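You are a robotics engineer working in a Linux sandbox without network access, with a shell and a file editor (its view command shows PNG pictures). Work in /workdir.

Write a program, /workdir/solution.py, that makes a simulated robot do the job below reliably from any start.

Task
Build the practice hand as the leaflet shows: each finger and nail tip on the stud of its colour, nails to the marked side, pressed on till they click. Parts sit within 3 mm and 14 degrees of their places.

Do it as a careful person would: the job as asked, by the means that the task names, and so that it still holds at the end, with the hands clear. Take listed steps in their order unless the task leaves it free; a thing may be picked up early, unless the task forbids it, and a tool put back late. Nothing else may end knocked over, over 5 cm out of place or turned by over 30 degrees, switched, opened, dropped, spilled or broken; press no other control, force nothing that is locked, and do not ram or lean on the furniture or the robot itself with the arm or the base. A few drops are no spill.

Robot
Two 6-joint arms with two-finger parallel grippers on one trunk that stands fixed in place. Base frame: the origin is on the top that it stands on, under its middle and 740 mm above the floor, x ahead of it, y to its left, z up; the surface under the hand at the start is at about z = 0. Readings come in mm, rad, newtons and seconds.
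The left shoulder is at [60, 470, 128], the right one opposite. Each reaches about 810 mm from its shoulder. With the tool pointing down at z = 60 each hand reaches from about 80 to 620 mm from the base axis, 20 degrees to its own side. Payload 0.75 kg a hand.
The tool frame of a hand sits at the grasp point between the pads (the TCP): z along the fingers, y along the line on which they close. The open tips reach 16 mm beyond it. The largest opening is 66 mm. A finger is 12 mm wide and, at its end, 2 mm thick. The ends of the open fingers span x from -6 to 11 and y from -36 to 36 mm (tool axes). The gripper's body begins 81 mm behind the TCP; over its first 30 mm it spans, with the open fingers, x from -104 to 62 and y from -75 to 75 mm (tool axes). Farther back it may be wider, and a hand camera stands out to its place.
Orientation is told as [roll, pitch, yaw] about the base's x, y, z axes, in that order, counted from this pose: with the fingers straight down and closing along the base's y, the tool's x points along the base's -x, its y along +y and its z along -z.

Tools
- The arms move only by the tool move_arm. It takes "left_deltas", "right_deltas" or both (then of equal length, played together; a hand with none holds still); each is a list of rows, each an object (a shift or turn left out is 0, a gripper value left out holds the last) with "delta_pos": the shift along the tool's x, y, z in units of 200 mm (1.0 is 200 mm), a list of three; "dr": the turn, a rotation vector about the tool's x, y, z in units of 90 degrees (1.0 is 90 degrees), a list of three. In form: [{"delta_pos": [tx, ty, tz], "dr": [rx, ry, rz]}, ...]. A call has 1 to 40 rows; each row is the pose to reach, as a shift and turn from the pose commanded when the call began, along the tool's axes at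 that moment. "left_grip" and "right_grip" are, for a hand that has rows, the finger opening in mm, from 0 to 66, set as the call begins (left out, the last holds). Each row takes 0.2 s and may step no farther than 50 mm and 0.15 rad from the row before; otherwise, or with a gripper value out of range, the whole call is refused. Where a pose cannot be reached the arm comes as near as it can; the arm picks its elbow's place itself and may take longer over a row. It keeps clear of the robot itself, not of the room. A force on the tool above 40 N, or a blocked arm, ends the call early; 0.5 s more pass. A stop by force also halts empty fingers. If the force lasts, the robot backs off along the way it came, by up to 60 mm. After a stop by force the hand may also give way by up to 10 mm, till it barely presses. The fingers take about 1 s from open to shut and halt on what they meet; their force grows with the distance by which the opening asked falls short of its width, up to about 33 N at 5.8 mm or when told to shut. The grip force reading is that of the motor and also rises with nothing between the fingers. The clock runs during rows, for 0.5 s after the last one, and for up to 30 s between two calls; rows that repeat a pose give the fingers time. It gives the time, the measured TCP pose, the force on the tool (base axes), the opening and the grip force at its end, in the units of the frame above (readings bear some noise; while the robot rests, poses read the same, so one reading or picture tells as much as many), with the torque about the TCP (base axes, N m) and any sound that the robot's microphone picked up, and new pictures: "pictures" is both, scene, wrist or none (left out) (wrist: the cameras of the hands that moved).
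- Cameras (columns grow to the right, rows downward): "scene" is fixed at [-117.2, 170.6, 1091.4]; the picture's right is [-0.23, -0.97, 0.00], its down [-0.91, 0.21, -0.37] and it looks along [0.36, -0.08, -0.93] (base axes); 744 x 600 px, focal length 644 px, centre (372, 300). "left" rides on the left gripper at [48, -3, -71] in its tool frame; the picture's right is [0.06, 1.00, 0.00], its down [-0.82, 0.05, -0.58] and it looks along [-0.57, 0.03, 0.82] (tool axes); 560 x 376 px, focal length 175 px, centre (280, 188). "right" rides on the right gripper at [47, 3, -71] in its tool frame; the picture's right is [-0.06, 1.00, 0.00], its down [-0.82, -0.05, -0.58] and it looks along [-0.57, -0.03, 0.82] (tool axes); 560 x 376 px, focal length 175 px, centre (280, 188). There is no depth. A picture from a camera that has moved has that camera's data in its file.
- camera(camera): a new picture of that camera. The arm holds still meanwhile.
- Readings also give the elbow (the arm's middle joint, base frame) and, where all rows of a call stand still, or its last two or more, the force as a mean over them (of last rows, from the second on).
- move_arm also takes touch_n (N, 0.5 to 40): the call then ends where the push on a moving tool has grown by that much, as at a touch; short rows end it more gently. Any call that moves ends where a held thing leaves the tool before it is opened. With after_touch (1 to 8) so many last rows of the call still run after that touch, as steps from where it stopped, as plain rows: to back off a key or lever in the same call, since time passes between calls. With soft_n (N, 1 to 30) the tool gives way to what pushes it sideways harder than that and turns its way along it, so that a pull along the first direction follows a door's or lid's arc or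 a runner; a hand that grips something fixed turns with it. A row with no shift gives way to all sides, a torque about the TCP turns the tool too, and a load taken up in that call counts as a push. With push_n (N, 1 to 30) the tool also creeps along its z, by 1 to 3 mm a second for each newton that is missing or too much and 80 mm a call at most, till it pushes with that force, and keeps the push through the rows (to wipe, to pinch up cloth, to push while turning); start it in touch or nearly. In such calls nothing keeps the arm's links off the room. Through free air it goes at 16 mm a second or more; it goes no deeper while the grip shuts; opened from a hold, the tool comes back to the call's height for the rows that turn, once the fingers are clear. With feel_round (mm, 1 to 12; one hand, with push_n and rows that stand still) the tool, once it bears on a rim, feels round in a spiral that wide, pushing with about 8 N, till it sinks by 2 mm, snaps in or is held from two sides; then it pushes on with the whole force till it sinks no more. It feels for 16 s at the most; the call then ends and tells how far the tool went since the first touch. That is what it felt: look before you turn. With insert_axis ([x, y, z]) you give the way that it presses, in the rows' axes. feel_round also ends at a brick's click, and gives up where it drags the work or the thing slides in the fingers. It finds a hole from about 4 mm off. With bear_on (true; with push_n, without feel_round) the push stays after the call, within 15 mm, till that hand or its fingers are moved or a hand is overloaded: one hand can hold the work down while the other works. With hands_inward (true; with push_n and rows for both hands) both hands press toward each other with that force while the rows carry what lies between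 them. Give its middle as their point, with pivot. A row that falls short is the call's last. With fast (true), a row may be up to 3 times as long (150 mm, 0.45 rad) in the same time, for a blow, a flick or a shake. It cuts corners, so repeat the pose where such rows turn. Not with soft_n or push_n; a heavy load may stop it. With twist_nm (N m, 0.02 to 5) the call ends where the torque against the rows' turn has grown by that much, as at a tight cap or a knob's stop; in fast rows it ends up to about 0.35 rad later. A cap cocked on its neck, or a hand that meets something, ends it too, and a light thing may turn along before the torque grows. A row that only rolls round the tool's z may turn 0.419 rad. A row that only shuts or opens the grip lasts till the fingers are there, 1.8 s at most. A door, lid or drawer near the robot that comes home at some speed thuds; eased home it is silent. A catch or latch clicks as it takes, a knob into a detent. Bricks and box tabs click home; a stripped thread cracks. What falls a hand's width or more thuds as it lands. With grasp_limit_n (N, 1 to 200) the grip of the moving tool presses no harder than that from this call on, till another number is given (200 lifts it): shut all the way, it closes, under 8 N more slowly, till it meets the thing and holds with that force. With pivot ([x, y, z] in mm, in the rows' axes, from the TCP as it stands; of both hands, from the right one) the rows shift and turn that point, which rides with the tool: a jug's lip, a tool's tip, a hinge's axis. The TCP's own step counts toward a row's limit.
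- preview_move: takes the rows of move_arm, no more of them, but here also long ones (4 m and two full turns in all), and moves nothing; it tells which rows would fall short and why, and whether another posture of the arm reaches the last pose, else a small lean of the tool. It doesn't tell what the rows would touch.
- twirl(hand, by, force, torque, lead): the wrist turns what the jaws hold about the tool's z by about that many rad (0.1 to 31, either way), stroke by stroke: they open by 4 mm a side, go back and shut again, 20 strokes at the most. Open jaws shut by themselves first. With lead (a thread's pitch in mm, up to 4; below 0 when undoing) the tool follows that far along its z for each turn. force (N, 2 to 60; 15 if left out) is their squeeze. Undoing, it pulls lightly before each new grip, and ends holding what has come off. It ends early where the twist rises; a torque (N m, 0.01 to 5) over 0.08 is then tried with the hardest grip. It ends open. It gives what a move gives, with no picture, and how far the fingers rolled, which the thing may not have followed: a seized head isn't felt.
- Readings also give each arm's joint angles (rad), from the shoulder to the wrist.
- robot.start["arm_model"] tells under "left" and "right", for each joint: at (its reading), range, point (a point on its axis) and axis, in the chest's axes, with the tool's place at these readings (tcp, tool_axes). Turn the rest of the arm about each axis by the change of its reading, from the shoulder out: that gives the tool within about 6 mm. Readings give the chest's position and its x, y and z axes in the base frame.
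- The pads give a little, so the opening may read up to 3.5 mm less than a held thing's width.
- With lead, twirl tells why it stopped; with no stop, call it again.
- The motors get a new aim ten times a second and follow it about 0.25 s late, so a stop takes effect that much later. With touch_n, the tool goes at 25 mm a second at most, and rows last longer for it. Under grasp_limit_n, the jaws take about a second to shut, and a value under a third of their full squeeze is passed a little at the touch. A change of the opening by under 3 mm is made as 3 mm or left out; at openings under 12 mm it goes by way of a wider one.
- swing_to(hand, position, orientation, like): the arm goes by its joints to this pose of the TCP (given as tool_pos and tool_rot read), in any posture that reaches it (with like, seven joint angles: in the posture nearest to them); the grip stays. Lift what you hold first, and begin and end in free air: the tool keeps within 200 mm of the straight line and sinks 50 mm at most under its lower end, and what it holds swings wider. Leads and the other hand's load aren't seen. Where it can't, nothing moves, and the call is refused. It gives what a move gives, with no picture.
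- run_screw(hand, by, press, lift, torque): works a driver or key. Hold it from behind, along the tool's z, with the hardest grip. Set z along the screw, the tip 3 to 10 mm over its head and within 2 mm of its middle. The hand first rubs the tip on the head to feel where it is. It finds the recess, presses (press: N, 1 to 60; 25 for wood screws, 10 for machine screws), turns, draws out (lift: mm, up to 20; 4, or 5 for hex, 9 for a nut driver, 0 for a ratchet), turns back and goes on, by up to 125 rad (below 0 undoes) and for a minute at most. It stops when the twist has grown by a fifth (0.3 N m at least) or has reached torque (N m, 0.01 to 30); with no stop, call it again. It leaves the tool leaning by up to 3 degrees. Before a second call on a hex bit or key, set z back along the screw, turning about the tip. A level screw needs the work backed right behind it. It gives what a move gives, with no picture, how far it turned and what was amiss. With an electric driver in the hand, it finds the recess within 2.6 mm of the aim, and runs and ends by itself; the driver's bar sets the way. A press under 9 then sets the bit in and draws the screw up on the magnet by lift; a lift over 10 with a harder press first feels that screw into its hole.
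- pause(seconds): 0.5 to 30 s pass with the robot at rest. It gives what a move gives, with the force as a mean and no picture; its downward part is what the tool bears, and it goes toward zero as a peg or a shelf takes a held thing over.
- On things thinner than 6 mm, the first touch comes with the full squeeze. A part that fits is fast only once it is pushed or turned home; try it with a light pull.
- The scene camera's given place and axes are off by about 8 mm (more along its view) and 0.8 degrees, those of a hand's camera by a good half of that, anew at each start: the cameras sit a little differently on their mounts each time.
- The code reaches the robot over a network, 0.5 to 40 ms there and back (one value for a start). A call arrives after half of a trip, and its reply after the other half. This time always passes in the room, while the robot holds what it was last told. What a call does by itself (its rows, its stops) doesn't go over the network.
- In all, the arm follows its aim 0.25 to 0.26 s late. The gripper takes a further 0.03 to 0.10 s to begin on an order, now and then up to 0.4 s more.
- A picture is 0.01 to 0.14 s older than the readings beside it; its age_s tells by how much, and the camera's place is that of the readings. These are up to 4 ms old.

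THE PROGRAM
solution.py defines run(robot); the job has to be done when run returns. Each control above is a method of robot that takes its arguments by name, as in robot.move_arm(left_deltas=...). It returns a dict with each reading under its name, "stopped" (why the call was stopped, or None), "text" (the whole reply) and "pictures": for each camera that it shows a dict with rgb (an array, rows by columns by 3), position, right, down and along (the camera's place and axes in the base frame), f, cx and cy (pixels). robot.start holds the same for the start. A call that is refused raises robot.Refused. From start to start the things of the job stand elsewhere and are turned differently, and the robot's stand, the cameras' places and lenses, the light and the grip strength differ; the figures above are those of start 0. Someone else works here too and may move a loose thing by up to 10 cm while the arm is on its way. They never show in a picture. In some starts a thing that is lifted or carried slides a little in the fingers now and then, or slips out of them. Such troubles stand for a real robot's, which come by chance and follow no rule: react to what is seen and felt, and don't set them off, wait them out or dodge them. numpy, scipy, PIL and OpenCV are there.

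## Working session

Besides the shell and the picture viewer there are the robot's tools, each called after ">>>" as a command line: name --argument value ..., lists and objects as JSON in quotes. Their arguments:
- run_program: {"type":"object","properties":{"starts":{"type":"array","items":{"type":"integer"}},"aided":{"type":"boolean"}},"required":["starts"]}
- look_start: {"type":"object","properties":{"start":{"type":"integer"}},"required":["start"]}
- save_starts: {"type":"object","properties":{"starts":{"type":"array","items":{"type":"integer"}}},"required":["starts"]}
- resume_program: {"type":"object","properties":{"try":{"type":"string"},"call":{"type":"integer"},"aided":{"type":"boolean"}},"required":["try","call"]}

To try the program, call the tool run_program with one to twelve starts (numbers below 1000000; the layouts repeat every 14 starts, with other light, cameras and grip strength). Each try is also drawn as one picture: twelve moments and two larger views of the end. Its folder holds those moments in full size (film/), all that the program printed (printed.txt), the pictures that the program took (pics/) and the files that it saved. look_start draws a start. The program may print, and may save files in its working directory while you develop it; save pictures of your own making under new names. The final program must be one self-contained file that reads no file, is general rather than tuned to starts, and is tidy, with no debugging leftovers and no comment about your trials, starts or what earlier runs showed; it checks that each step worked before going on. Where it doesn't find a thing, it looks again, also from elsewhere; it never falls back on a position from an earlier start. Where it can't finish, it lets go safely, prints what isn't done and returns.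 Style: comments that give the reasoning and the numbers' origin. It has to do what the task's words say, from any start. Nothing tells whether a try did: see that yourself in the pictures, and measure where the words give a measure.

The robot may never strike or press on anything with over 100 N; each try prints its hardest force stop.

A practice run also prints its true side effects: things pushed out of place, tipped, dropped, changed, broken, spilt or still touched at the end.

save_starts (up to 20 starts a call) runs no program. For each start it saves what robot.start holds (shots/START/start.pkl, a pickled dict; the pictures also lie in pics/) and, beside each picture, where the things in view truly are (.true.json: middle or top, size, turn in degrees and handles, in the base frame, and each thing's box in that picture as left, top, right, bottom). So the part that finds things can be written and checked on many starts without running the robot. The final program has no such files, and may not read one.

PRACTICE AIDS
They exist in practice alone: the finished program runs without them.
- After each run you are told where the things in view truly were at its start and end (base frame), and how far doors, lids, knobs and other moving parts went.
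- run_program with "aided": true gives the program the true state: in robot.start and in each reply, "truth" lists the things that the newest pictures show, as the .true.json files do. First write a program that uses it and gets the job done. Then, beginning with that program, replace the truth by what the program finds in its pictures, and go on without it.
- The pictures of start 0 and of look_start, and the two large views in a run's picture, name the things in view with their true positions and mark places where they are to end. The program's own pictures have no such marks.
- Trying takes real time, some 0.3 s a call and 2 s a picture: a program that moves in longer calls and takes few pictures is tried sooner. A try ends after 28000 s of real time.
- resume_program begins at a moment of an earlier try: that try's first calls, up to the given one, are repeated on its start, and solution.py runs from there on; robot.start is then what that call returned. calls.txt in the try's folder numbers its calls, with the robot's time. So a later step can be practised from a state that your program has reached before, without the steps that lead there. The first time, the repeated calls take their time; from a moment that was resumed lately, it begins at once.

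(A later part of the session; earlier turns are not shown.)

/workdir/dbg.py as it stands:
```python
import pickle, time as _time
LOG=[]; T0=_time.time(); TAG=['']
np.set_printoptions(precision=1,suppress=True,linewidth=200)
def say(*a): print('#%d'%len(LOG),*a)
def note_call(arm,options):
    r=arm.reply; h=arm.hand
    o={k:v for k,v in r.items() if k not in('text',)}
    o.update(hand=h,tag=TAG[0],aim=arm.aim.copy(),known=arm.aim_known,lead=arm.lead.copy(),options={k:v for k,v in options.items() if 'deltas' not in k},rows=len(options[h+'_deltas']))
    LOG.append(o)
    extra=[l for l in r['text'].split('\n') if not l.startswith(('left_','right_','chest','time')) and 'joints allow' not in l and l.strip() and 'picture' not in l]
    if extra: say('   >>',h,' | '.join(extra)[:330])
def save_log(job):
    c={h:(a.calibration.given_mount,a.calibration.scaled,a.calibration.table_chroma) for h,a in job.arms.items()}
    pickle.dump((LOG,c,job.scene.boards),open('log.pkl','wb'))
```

View /workdir/v/a.png

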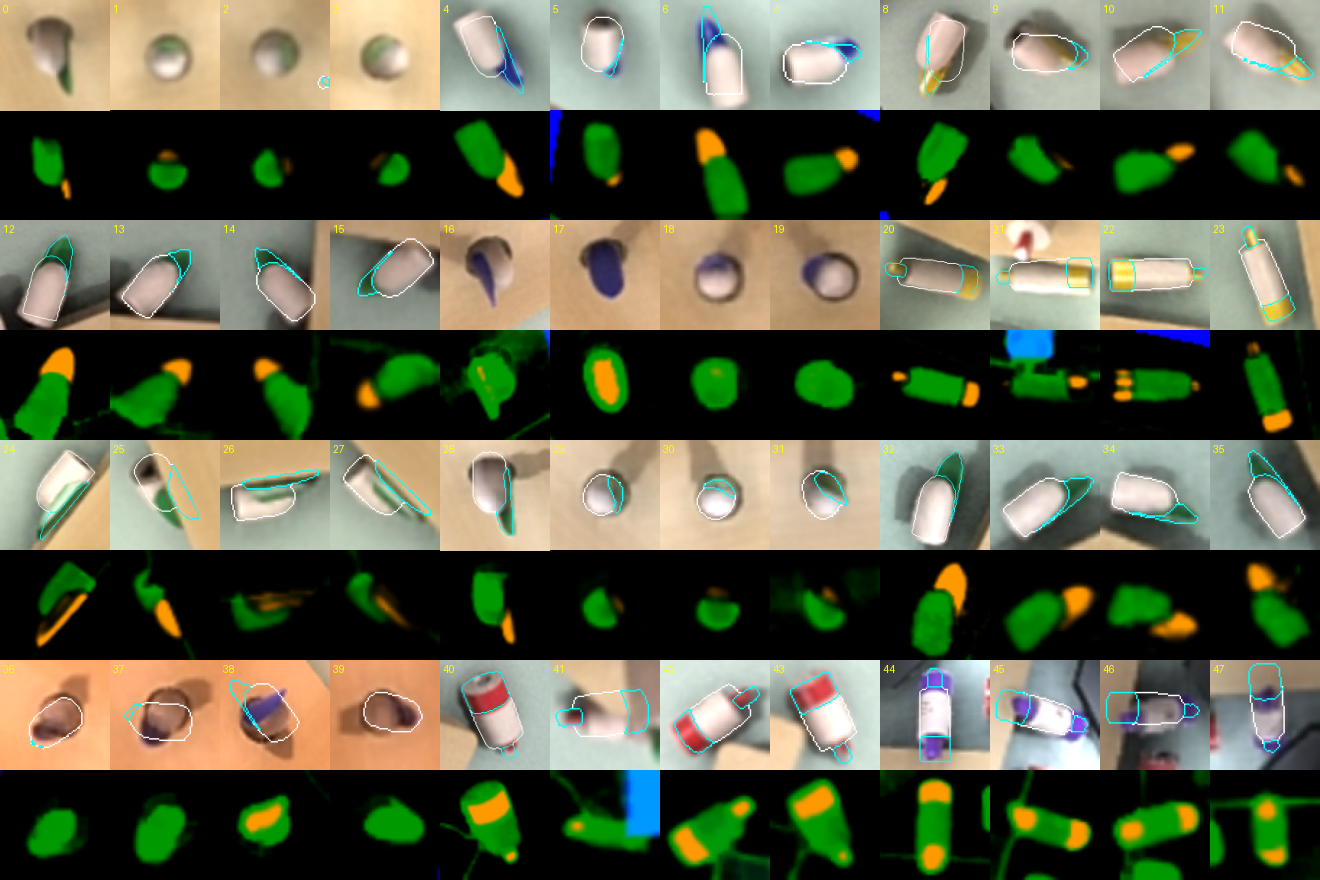

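```bash
cd /workdir; ls; cat build.sh; wc -l src/*.py
```

```text
__pycache__
build.sh
cache_cal0.pkl
cache_cal006_1.pkl
cache_cal006_4.pkl
cache_cal006_6.pkl
cache_cal006_7.pkl
cache_cal015_0.pkl
cache_cal015_1.pkl
cache_cal015_11.pkl
cache_cal015_12.pkl
cache_cal015_13.pkl
cache_cal015_2.pkl
cache_cal015_3.pkl
cache_cal015_5.pkl
cache_cal015_8.pkl
cache_cal015_9.pkl
cache_cal1.pkl
cache_cal2.pkl
cache_cal3.pkl
cache_cal4.pkl
cache_cal5.pkl
cache_cal6.pkl
cache_cal7.pkl
cache_parts0.pkl
cache_parts1.pkl
cache_parts11.pkl
cache_parts12.pkl
cache_parts13.pkl
cache_parts2.pkl
cache_parts3.pkl
cache_parts5.pkl
cache_parts8.pkl
cache_parts9.pkl
cache_sc015_0.pkl
cache_sc015_1.pkl
cache_sc015_11.pkl
cache_sc015_12.pkl
cache_sc015_13.pkl
cache_sc015_2.pkl
cache_sc015_3.pkl
cache_sc015_5.pkl
cache_sc015_8.pkl
cache_sc015_9.pkl
cal0.py
cal1.pkl
cal1.py
cal2.py
cal3.py
cal_s0.py
calx.txt
dbg.py
dev.py
exp
kin.py
layouts.pkl
mklay.py
mont.py
pics
runs
shots
show.py
solution.py
src
start0
t_apex.py
t_c2.py
t_c3.py
t_cal.py
t_crease.py
t_f2.py
t_fake.py
t_find.py
t_geo.py
t_geo2.py
t_j.py
t_reach.py
t_w.py
v
xlib.py
zoom.py
#!/bin/bash
# build.sh dev [extra.py] | final
cd /workdir
if [ "$1" = final ]; then cat src/*.py | grep -v '#dbg' | python3 -c "import sys;print(sys.stdin.read().rstrip())" > solution.py
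else cat src/*.py dbg.py $2 > solution.py; fi
python3 -m py_compile solution.py && wc -l solution.py
  139 src/a_geometry.py
  269 src/b_view.py
  222 src/c_shapes.py
  225 src/d_finding.py
  166 src/e_room.py
  156 src/f_arm.py
  131 src/g_looking.py
 1308 total
```

```bash
cd /workdir; cat src/a_geometry.py src/b_view.py
```

```text
"""Builds the practice hand: five fingers onto the stand, then a nail tip onto each finger.

Units are mm, rad and N; a pose is a 4x4 matrix in the base frame.
"""
import collections
import functools
import itertools

import cv2
import numpy as np
from scipy.optimize import least_squares
from scipy.spatial.transform import Rotation

# --------------------------------------------------------------------------------------
# Poses and the arm's kinematics
# --------------------------------------------------------------------------------------

X, Y, UP = np.eye(3)
DEG = np.pi / 180
SIDE = {"left": 1, "right": -1}
POINTING_DOWN = np.diag([-1.0, 1.0, -1.0])  # the tool's axes at orientation [0, 0, 0]

# Link lengths as robot.start["arm_model"] gives them. Here the joints
# of both arms are counted the same way round, and the elbow from its right angle.
SHOULDER = {hand: np.array([60.0, 470.0 * side, 128.0]) for hand, side in SIDE.items()}
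UPPER_ARM, FOREARM, HAND_LENGTH = np.array([60.0, 0.0, 300.0]), 300.0, 200.0


def unit(v):
    return v / max(np.linalg.norm(v), 1e-9)


def wrap(angle):
    return (angle + np.pi) % (2 * np.pi) - np.pi


def heading(angle):
    return np.array([np.cos(angle), np.sin(angle), 0.0])


def bearing(v):
    return np.arctan2(v[1], v[0])


def turn(vector):
    """Rotation matrix of a rotation vector."""
    return cv2.Rodrigues(np.asarray(vector, float))[0]


def turn_vector(matrix):
    return Rotation.from_matrix(matrix[:3, :3]).as_rotvec()


def pose(position=(0, 0, 0), rotation=np.eye(3)):
    matrix = np.eye(4)
    matrix[:3, :3], matrix[:3, 3] = rotation, position
    return matrix


def inverse(matrix):
    return pose(-matrix[:3, :3].T @ matrix[:3, 3], matrix[:3, :3].T)


def place(matrix, points):
    """Points given in the frame of a pose (or of a stack of poses), in the outer frame."""
    points = np.asarray(points, float)
    origin = matrix[..., :3, 3]
    return points @ np.swapaxes(matrix[..., :3, :3], -1, -2) + (
        origin[..., None, :] if points.ndim > 1 else origin)


def shifted(matrix, shift):
    moved = np.array(matrix)
    moved[..., :3, 3] += shift
    return moved


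def flat_pose(x, y, yaw, z=0.0):
    return pose((x, y, z), turn(yaw * UP))


def blend(start, end, share):
    """The pose that lies a share of the way along the straight line between two poses."""
    spin = turn_vector(end[:3, :3] @ start[:3, :3].T)
    return pose(start[:3, 3] + share * (end - start)[:3, 3], turn(share * spin) @ start[:3, :3])


def _joint(axis, angles, offset):
    i, j = (axis + 1) % 3, (axis + 2) % 3
    frames = np.zeros(np.shape(angles) + (4, 4))
    frames[..., axis, axis] = frames[..., 3, 3] = 1
    frames[..., i, i] = frames[..., j, j] = np.cos(angles)
    frames[..., j, i], frames[..., i, j] = np.sin(angles), -np.sin(angles)
    frames[..., :3, 3] = offset
    return frames


FLANGE_TO_TOOL = pose((HAND_LENGTH, 0, 0), [[0, 0, 1], [0, 1, 0], [-1, 0, 0]])


def link_frames(hand, joints):
    """Frames of the upper arm, the forearm, the wrist and the tool, for (..., 6) joints."""
    q = np.moveaxis(np.asarray(joints, float), -1, 0)
    upper = _joint(2, q[0], SHOULDER[hand]) @ _joint(1, q[1], 0)
    fore = upper @ _joint(1, q[2], UPPER_ARM) @ _joint(0, q[3], 0)
    wrist = fore @ _joint(1, q[4], FOREARM * X)
    return upper, fore, wrist, wrist @ _joint(0, q[5], 0) @ FLANGE_TO_TOOL


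def solve_joints(hand, tool):
    """Joints (elbow up, wrist bent down) for (..., 4, 4) tool poses; NaN out of reach."""
    wrist = tool[..., :3, 3] - HAND_LENGTH * tool[..., :3, 2] - SHOULDER[hand]
    swing = np.arctan2(wrist[..., 1], wrist[..., 0])
    out, high = np.hypot(wrist[..., 0], wrist[..., 1]), wrist[..., 2]
    span, upper = np.hypot(out, high), np.linalg.norm(UPPER_ARM)
    cosine = (upper ** 2 + span ** 2 - FOREARM ** 2) / (2 * upper * span)
    rise = np.arctan2(high, out) + np.arccos(np.where(abs(cosine) <= 1, cosine, np.nan))
    shoulder = np.arctan2(UPPER_ARM[2], UPPER_ARM[0]) - rise
    pitch = -np.arctan2(high - upper * np.sin(rise), out - upper * np.cos(rise))
    fore = _joint(2, swing, 0) @ _joint(1, pitch, 0)
    rest = np.swapaxes(fore, -1, -2) @ tool @ inverse(FLANGE_TO_TOOL)
    return np.stack([swing, shoulder, pitch - shoulder,
                     np.arctan2(rest[..., 1, 0], -rest[..., 2, 0]),
                     np.arccos(np.clip(rest[..., 0, 0], -1, 1)),
                     np.arctan2(rest[..., 0, 1], rest[..., 0, 2])], -1)


def read_tool(reply, hand):
    """The tool's pose as the motors tell it."""
    spin = Rotation.from_euler("xyz", reply[hand + "_tool_rot"]).as_matrix()
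    return pose(reply[hand + "_tool_pos"], spin @ POINTING_DOWN)


def read_camera(picture):
    """A hand camera's pose (x right, y down, z along the view) as the motors tell it."""
    axes = np.stack([picture["right"], picture["down"], picture["along"]], 1)
    return pose(picture["position"], Rotation.from_matrix(axes).as_matrix())


# --------------------------------------------------------------------------------------
# Pictures, and the calibration of the arms from them
# --------------------------------------------------------------------------------------

class Calibration:
    """How one arm truly stands when its motors read given angles.

    The error is described by 17 numbers: a zero offset for each joint, a shift and a tilt
    of the arm's base, and a shift and a turn of the camera on its mount.
    """

    # Likely size of each number: the readings are "2 to 6 degrees and some millimetres"
    # off, mostly in the wrist; a camera sits about 4 mm and 0.5 degrees off its given place.
    SPREAD = np.r_[np.array([0.7, 0.5, 0.5, 3, 3, 3]) * DEG, 2, 2, 1.5, 0.3 * DEG, 0.3 * DEG,
                   3, 3, 3, [0.4 * DEG] * 3]

    def __init__(self, hand, given_mount):
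        self.hand, self.given_mount = hand, given_mount
        self.table_chroma = np.zeros(2)
        self.set(np.zeros(17))

    def set(self, scaled):
        self.scaled = np.array(scaled)
        numbers = self.scaled * self.SPREAD
        foot = SHOULDER[self.hand] * [1, 1, 0]
        self.offsets = numbers[:6]
        self.base = pose(foot + numbers[6:9], turn([*numbers[9:11], 0])) @ pose(-foot)
        self.mount = shifted(self.given_mount @ pose(rotation=turn(numbers[14:])), numbers[11:14])

    def frames(self, joints):
        return [self.base @ frame for frame in link_frames(self.hand, joints + self.offsets)]

    def tool(self, joints):
        return self.base @ link_frames(self.hand, joints + self.offsets)[3]

    def joints(self, tool):
        return wrap(solve_joints(self.hand, inverse(self.base) @ tool) - self.offsets)


def log_chroma(rgb, blur):
    """log(R/G) and log(B/G), which shade and exposure leave nearly alone, and brightness."""
    smooth = cv2.GaussianBlur(rgb.astype(np.float32), (0, 0), blur) + 3
    return np.log(smooth[..., ::2] / smooth[..., 1:2]), smooth.max(2)


def sample(image, pixels):
    """An image's values at (n, 2) or (n, m, 2) pixel positions; (0, 0) is its corner."""
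    grid = np.asarray(pixels, np.float32).reshape(len(pixels), -1, 2) - 0.5
    values = cv2.remap(image, grid[..., 0], grid[..., 1], cv2.INTER_LINEAR,
                       borderMode=cv2.BORDER_REPLICATE)
    return values.reshape(np.shape(pixels)[:-1] + image.shape[2:])


class View:
    """One picture of a hand camera, with the arm's joints and opening at that moment."""

    def __init__(self, calibration, reply):
        picture = reply["pictures"][calibration.hand]
        self.calibration, self.rgb = calibration, picture["rgb"]
        self.focal, self.centre = picture["f"], np.array([picture["cx"], picture["cy"]])
        self.size = np.array(self.rgb.shape[1::-1])
        self.opening = reply[calibration.hand + "_grip_width"]
        self.joints = solve_joints(calibration.hand,
                                   read_camera(picture) @ inverse(calibration.given_mount))
        self.raw_chroma, self.brightness = log_chroma(self.rgb, 0.6)
        self.update()

    def update(self):
        """Takes over the calibration as it now stands."""
        self.tool = self.calibration.tool(self.joints)
        self.camera = self.tool @ self.calibration.mount
        self.eye = self.camera[:3, 3]
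        # Counted from the table's colour, which takes out the camera's colour cast.
        self.chroma = self.raw_chroma - self.calibration.table_chroma.astype(np.float32)
        self.masks = {}

    def project(self, points, camera=None):
        camera = self.camera if camera is None else camera
        local = (points - camera[:3, 3]) @ camera[:3, :3]
        return self.centre + self.focal * local[..., :2] / np.maximum(local[..., 2:], 3.0)

    def local_rays(self, pixels):
        flat = (np.asarray(pixels, float) - self.centre) / self.focal
        rays = np.concatenate([flat, np.ones_like(flat[..., :1])], -1)
        return rays / np.linalg.norm(rays, axis=-1, keepdims=True)

    def rays(self, pixels):
        return self.local_rays(pixels) @ self.camera[:3, :3].T

    def on_plane(self, pixels, height):
        """Where the rays through these pixels meet the level plane at that height."""
        rays = self.rays(pixels)
        return self.eye + rays * (height - self.eye[2]) / np.minimum(rays[..., 2:], -0.02)


# The boards, measured in the hand cameras' pictures; their frame is on the table.
BOARD_HALF, BOARD_TOP = np.array([120.0, 85.0]), 20.0
BOARD_HOLES = np.array([[-45, -40], [40, -40], [0, 40], [80, 40], [-80, 40]], float)
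WOOD = np.array([0.26, -0.19], np.float32)  # chroma, counted from the table's
# The corners of the wide open fingers' ends in the tool's frame, as the cameras see them.
TIP_CORNERS = np.array([[x, y, 16.2] for y in (-33, 33) for x in (8.6, -1.6)])


def table_chroma(views):
    """The table's colour: of the two commonest ones below the hand, the less red one."""
    grid = np.mgrid[2:150:3, 2:558:3][::-1].reshape(2, -1).T
    values = []
    for view in views:
        x, y, _ = view.on_plane(grid, 0.0).T
        inside = grid[(x > -40) & (x < 330) & (abs(y) < 380)]
        values.append(view.raw_chroma[inside[:, 1], inside[:, 0]][
            view.brightness[inside[:, 1], inside[:, 0]] > 70])
    values = np.concatenate(values)
    # Table and wood are told apart as the pair of colours that lies WOOD apart.
    counts, edges, _ = np.histogram2d(*values.T, bins=120, range=[[-0.6, 0.6]] * 2)
    counts = cv2.GaussianBlur(counts, (0, 0), 2.5)
    paired = counts * np.roll(counts, -np.round(WOOD * 100).astype(int), (0, 1))
    peak = edges[list(np.unravel_index(paired.argmax(), paired.shape))]
    return np.median(values[np.linalg.norm(values - peak, axis=1) < 0.07], 0)


def tip_corners(views):
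    """Pixels of TIP_CORNERS. The fingers are what stays dark in all the pictures."""
    bright = np.percentile([view.brightness for view in views], 85, axis=0).astype(np.float32)
    box = np.ones((9, 9), np.uint8)
    low, high = cv2.erode(bright, box), cv2.dilate(bright, box)
    dark = np.where(high - low > 45, (high + low) / 2, 100) - bright
    dark = (cv2.resize(dark, None, fx=4, fy=4, interpolation=cv2.INTER_CUBIC) > 0)
    dark = cv2.morphologyEx(dark.astype(np.uint8), cv2.MORPH_OPEN, box)
    outlines = cv2.findContours(dark, cv2.RETR_EXTERNAL, cv2.CHAIN_APPROX_NONE)[0]
    points = (np.concatenate([o[:, 0] for o in outlines if len(o) > 1000]) + 0.5) / 4
    expected = views[0].project(TIP_CORNERS, views[0].calibration.given_mount)
    corners = []
    for upper, inward in zip(expected[::2], (1, -1)):
        near = points[np.linalg.norm(points - upper, axis=1) < 28]
        offsets = points - near[np.argmax(near @ [0.4 * inward, -1])]
        across, down = -inward * offsets[:, 0], offsets[:, 1]
        # From the upper corner, one long edge runs outward; the finger's end runs some
        # 15 px down to the lower corner, where the other long edge begins.
        lines = []
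        for edge in ((across > 5) & (across < 50) & (abs(down - 0.37 * across) < 9),
                     (down > 2.5) & (down < 11) & (across < 1.5) & (across > -8),
                     (down > 22) & (down < 75) & (abs(across + 9 - 0.38 * down) < 9)):
            fit = cv2.fitLine(points[edge].astype(np.float32), cv2.DIST_HUBER, 0.3, 0.01, 0.01)
            dx, dy, x, y = fit.ravel()
            lines.append([dy, -dx, dy * x - dx * y])
        corners += [np.linalg.solve(pair[:, :2], pair[:, 2])
                    for pair in (np.array(lines[:2]), np.array(lines[1:]))]
    return np.array(corners)


def board_edges(view):
    """Pixels where a board borders on the table, as {hand: pixels} by the board's side."""
    woodiness = cv2.GaussianBlur(view.chroma @ (WOOD / (WOOD @ WOOD)), (0, 0), 0.5)
    wood = (woodiness > 0.5) & (view.chroma[..., 1] < -0.08) & (view.brightness > 35)
    wood = cv2.morphologyEx(wood.astype(np.uint8), cv2.MORPH_OPEN, np.ones((3, 3), np.uint8))
    green, found = view.rgb[..., 1].astype(np.float32), {}
    for outline in cv2.findContours(wood, cv2.RETR_EXTERNAL, cv2.CHAIN_APPROX_NONE)[0]:
        points = outline[:, 0] + 0.5
        if cv2.contourArea(outline) < 600:
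            continue
        # The floor and the furniture are wooden too, but lie farther off and spread wider.
        flat = view.on_plane(points, BOARD_TOP)
        x, y, _ = middle = np.median(flat, 0)
        if not (-60 < x < 400 and 60 < abs(y) < 450
                and np.percentile(np.linalg.norm(flat - middle, axis=1), 85) < 240):
            continue
        along = np.roll(points, -4, 0) - np.roll(points, 4, 0)
        outward = along[:, ::-1] * [-1, 1] / (np.linalg.norm(along, axis=1)[:, None] + 1e-6)
        steps = np.arange(-3, 4.1, 0.5)
        lines = points[:, None] + steps[:, None] * outward[:, None]
        profile = sample(woodiness, lines)
        inner, outer = profile[:, :2].mean(1), profile[:, -2:].mean(1)
        share = (profile - outer[:, None]) / np.maximum(inner - outer, 0.1)[:, None]
        edge = points + (steps[0] + 0.5 * (share.clip(0, 1).sum(1) - 0.5))[:, None] * outward
        good = ((np.linalg.norm(sample(view.chroma, lines[:, 0]) - WOOD, axis=1) < 0.16)
                & (np.linalg.norm(sample(view.chroma, lines[:, -1]), axis=1) < 0.09)
                & (sample(green, lines[:, -1]) > 0.75 * sample(green, lines[:, 0]))
                & (abs(edge - view.size / 2) < view.size / 2 - 6).all(1))
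        hand = "left" if y > 0 else "right"
        if good.sum() > max(40, 3 * len(found.get(hand, ()))):
            found[hand] = edge[good][::3]
    return found


def outline_distance(rays, camera, board):
    """Angle by which rays (in the camera's frame) pass outside a board's outline."""
    local = inverse(board) @ camera
    eye, rays = local[:3, 3], rays @ local[:3, :3].T
    normals = []
    for axis, sign in itertools.product((0, 1), (1, -1)):
        beyond = sign * eye[axis] - BOARD_HALF[axis]
        # A side that faces the camera shows its lower edge, one that faces away its upper.
        normal = np.array([0.0, 0.0, -beyond])
        normal[axis] = sign * (eye[2] - (0.0 if beyond > 0 else BOARD_TOP))
        normals.append(unit(normal))
    return (rays @ np.array(normals).T).max(1)


def calibrate(calibrations, views):
    """Fits the arms' errors and the boards' places to the boards' outlines in all views.

    Returns {hand: the board's pose} for the boards that were found.
    """
    corners = {}
    for hand, calibration in calibrations.items():
        own = [view for view in views if view.calibration is calibration]
        calibration.table_chroma = table_chroma(own)
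        corners[hand] = tip_corners(own)
    focal, any_view = views[0].focal, views[0]

    def collect():
        for view in views:
            view.update()
        return [(view, side, pixels) for view in views for side, pixels in board_edges(view).items()]

    def fit(hands, boards, edges, tolerance):
        """One robust fit; tolerance is in pixels. Returns the boards and the cost."""
        edges = [(view, side, view.local_rays(pixels)) for view, side, pixels in edges
                 if view.calibration.hand in hands and side in boards]
        joints = {hand: np.array([view.joints for view, _, _ in edges]) for hand in hands}

        def residuals(numbers):
            rest, cameras = [numbers[:17 * len(hands)]], {}
            for i, hand in enumerate(hands):
                calibration = calibrations[hand]
                calibration.set(numbers[17 * i:17 * i + 17])
                cameras[hand] = calibration.tool(joints[hand]) @ calibration.mount
                rest.append(2 * (any_view.project(TIP_CORNERS, calibration.mount)
                                 - corners[hand]).ravel())
            frames = dict(zip(boards, (flat_pose(*(b * [10, 10, 0.1]))
                                       for b in numbers[17 * len(hands):].reshape(-1, 3))))
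            miss = focal * np.concatenate([
                outline_distance(rays, cameras[view.calibration.hand][i], frames[side])
                for i, (view, side, rays) in enumerate(edges)]) / tolerance
            # Cauchy's loss; neighbouring pixels err together, hence the low weight.
            return np.concatenate([0.7 * np.sign(miss) * np.sqrt(np.log1p(miss ** 2))] + rest)

        start = np.concatenate([calibrations[hand].scaled for hand in hands]
                               + [b / [10, 10, 0.1] for b in boards.values()])
        result = least_squares(residuals, start, max_nfev=25, ftol=1e-4)
        residuals(result.x)
        places = result.x[17 * len(hands):].reshape(-1, 3) * [10, 10, 0.1]
        return dict(zip(boards, places)), result.cost

    boards, edges = {}, collect()
    for hand, calibration in calibrations.items():
        own = [view.on_plane(pixels, BOARD_TOP) for view, side, pixels in edges
               if side == hand and view.calibration is calibration]
        if len(own) < 3:
            return {}
        middle, trials = np.concatenate(own).mean(0), []
        for yaw in (0.0, np.pi / 3, -np.pi / 3):
            calibration.set(np.zeros(17))
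            board = {hand: np.r_[middle[:2], yaw]}
            for tolerance in (15, 4):
                board, cost = fit([hand], board, edges, tolerance)
            trials.append((cost, board, calibration.scaled))
        _, board, scaled = min(trials, key=lambda trial: trial[0])
        calibration.set(scaled)
        boards.update(fit([hand], board, edges, 1.0)[0])
    edges = collect()
    for tolerance in (3.0, 0.6):
        boards, _ = fit(list(calibrations), boards, edges, tolerance)
    for view in views:
        view.update()
    return {hand: flat_pose(*numbers) for hand, numbers in boards.items()}
```

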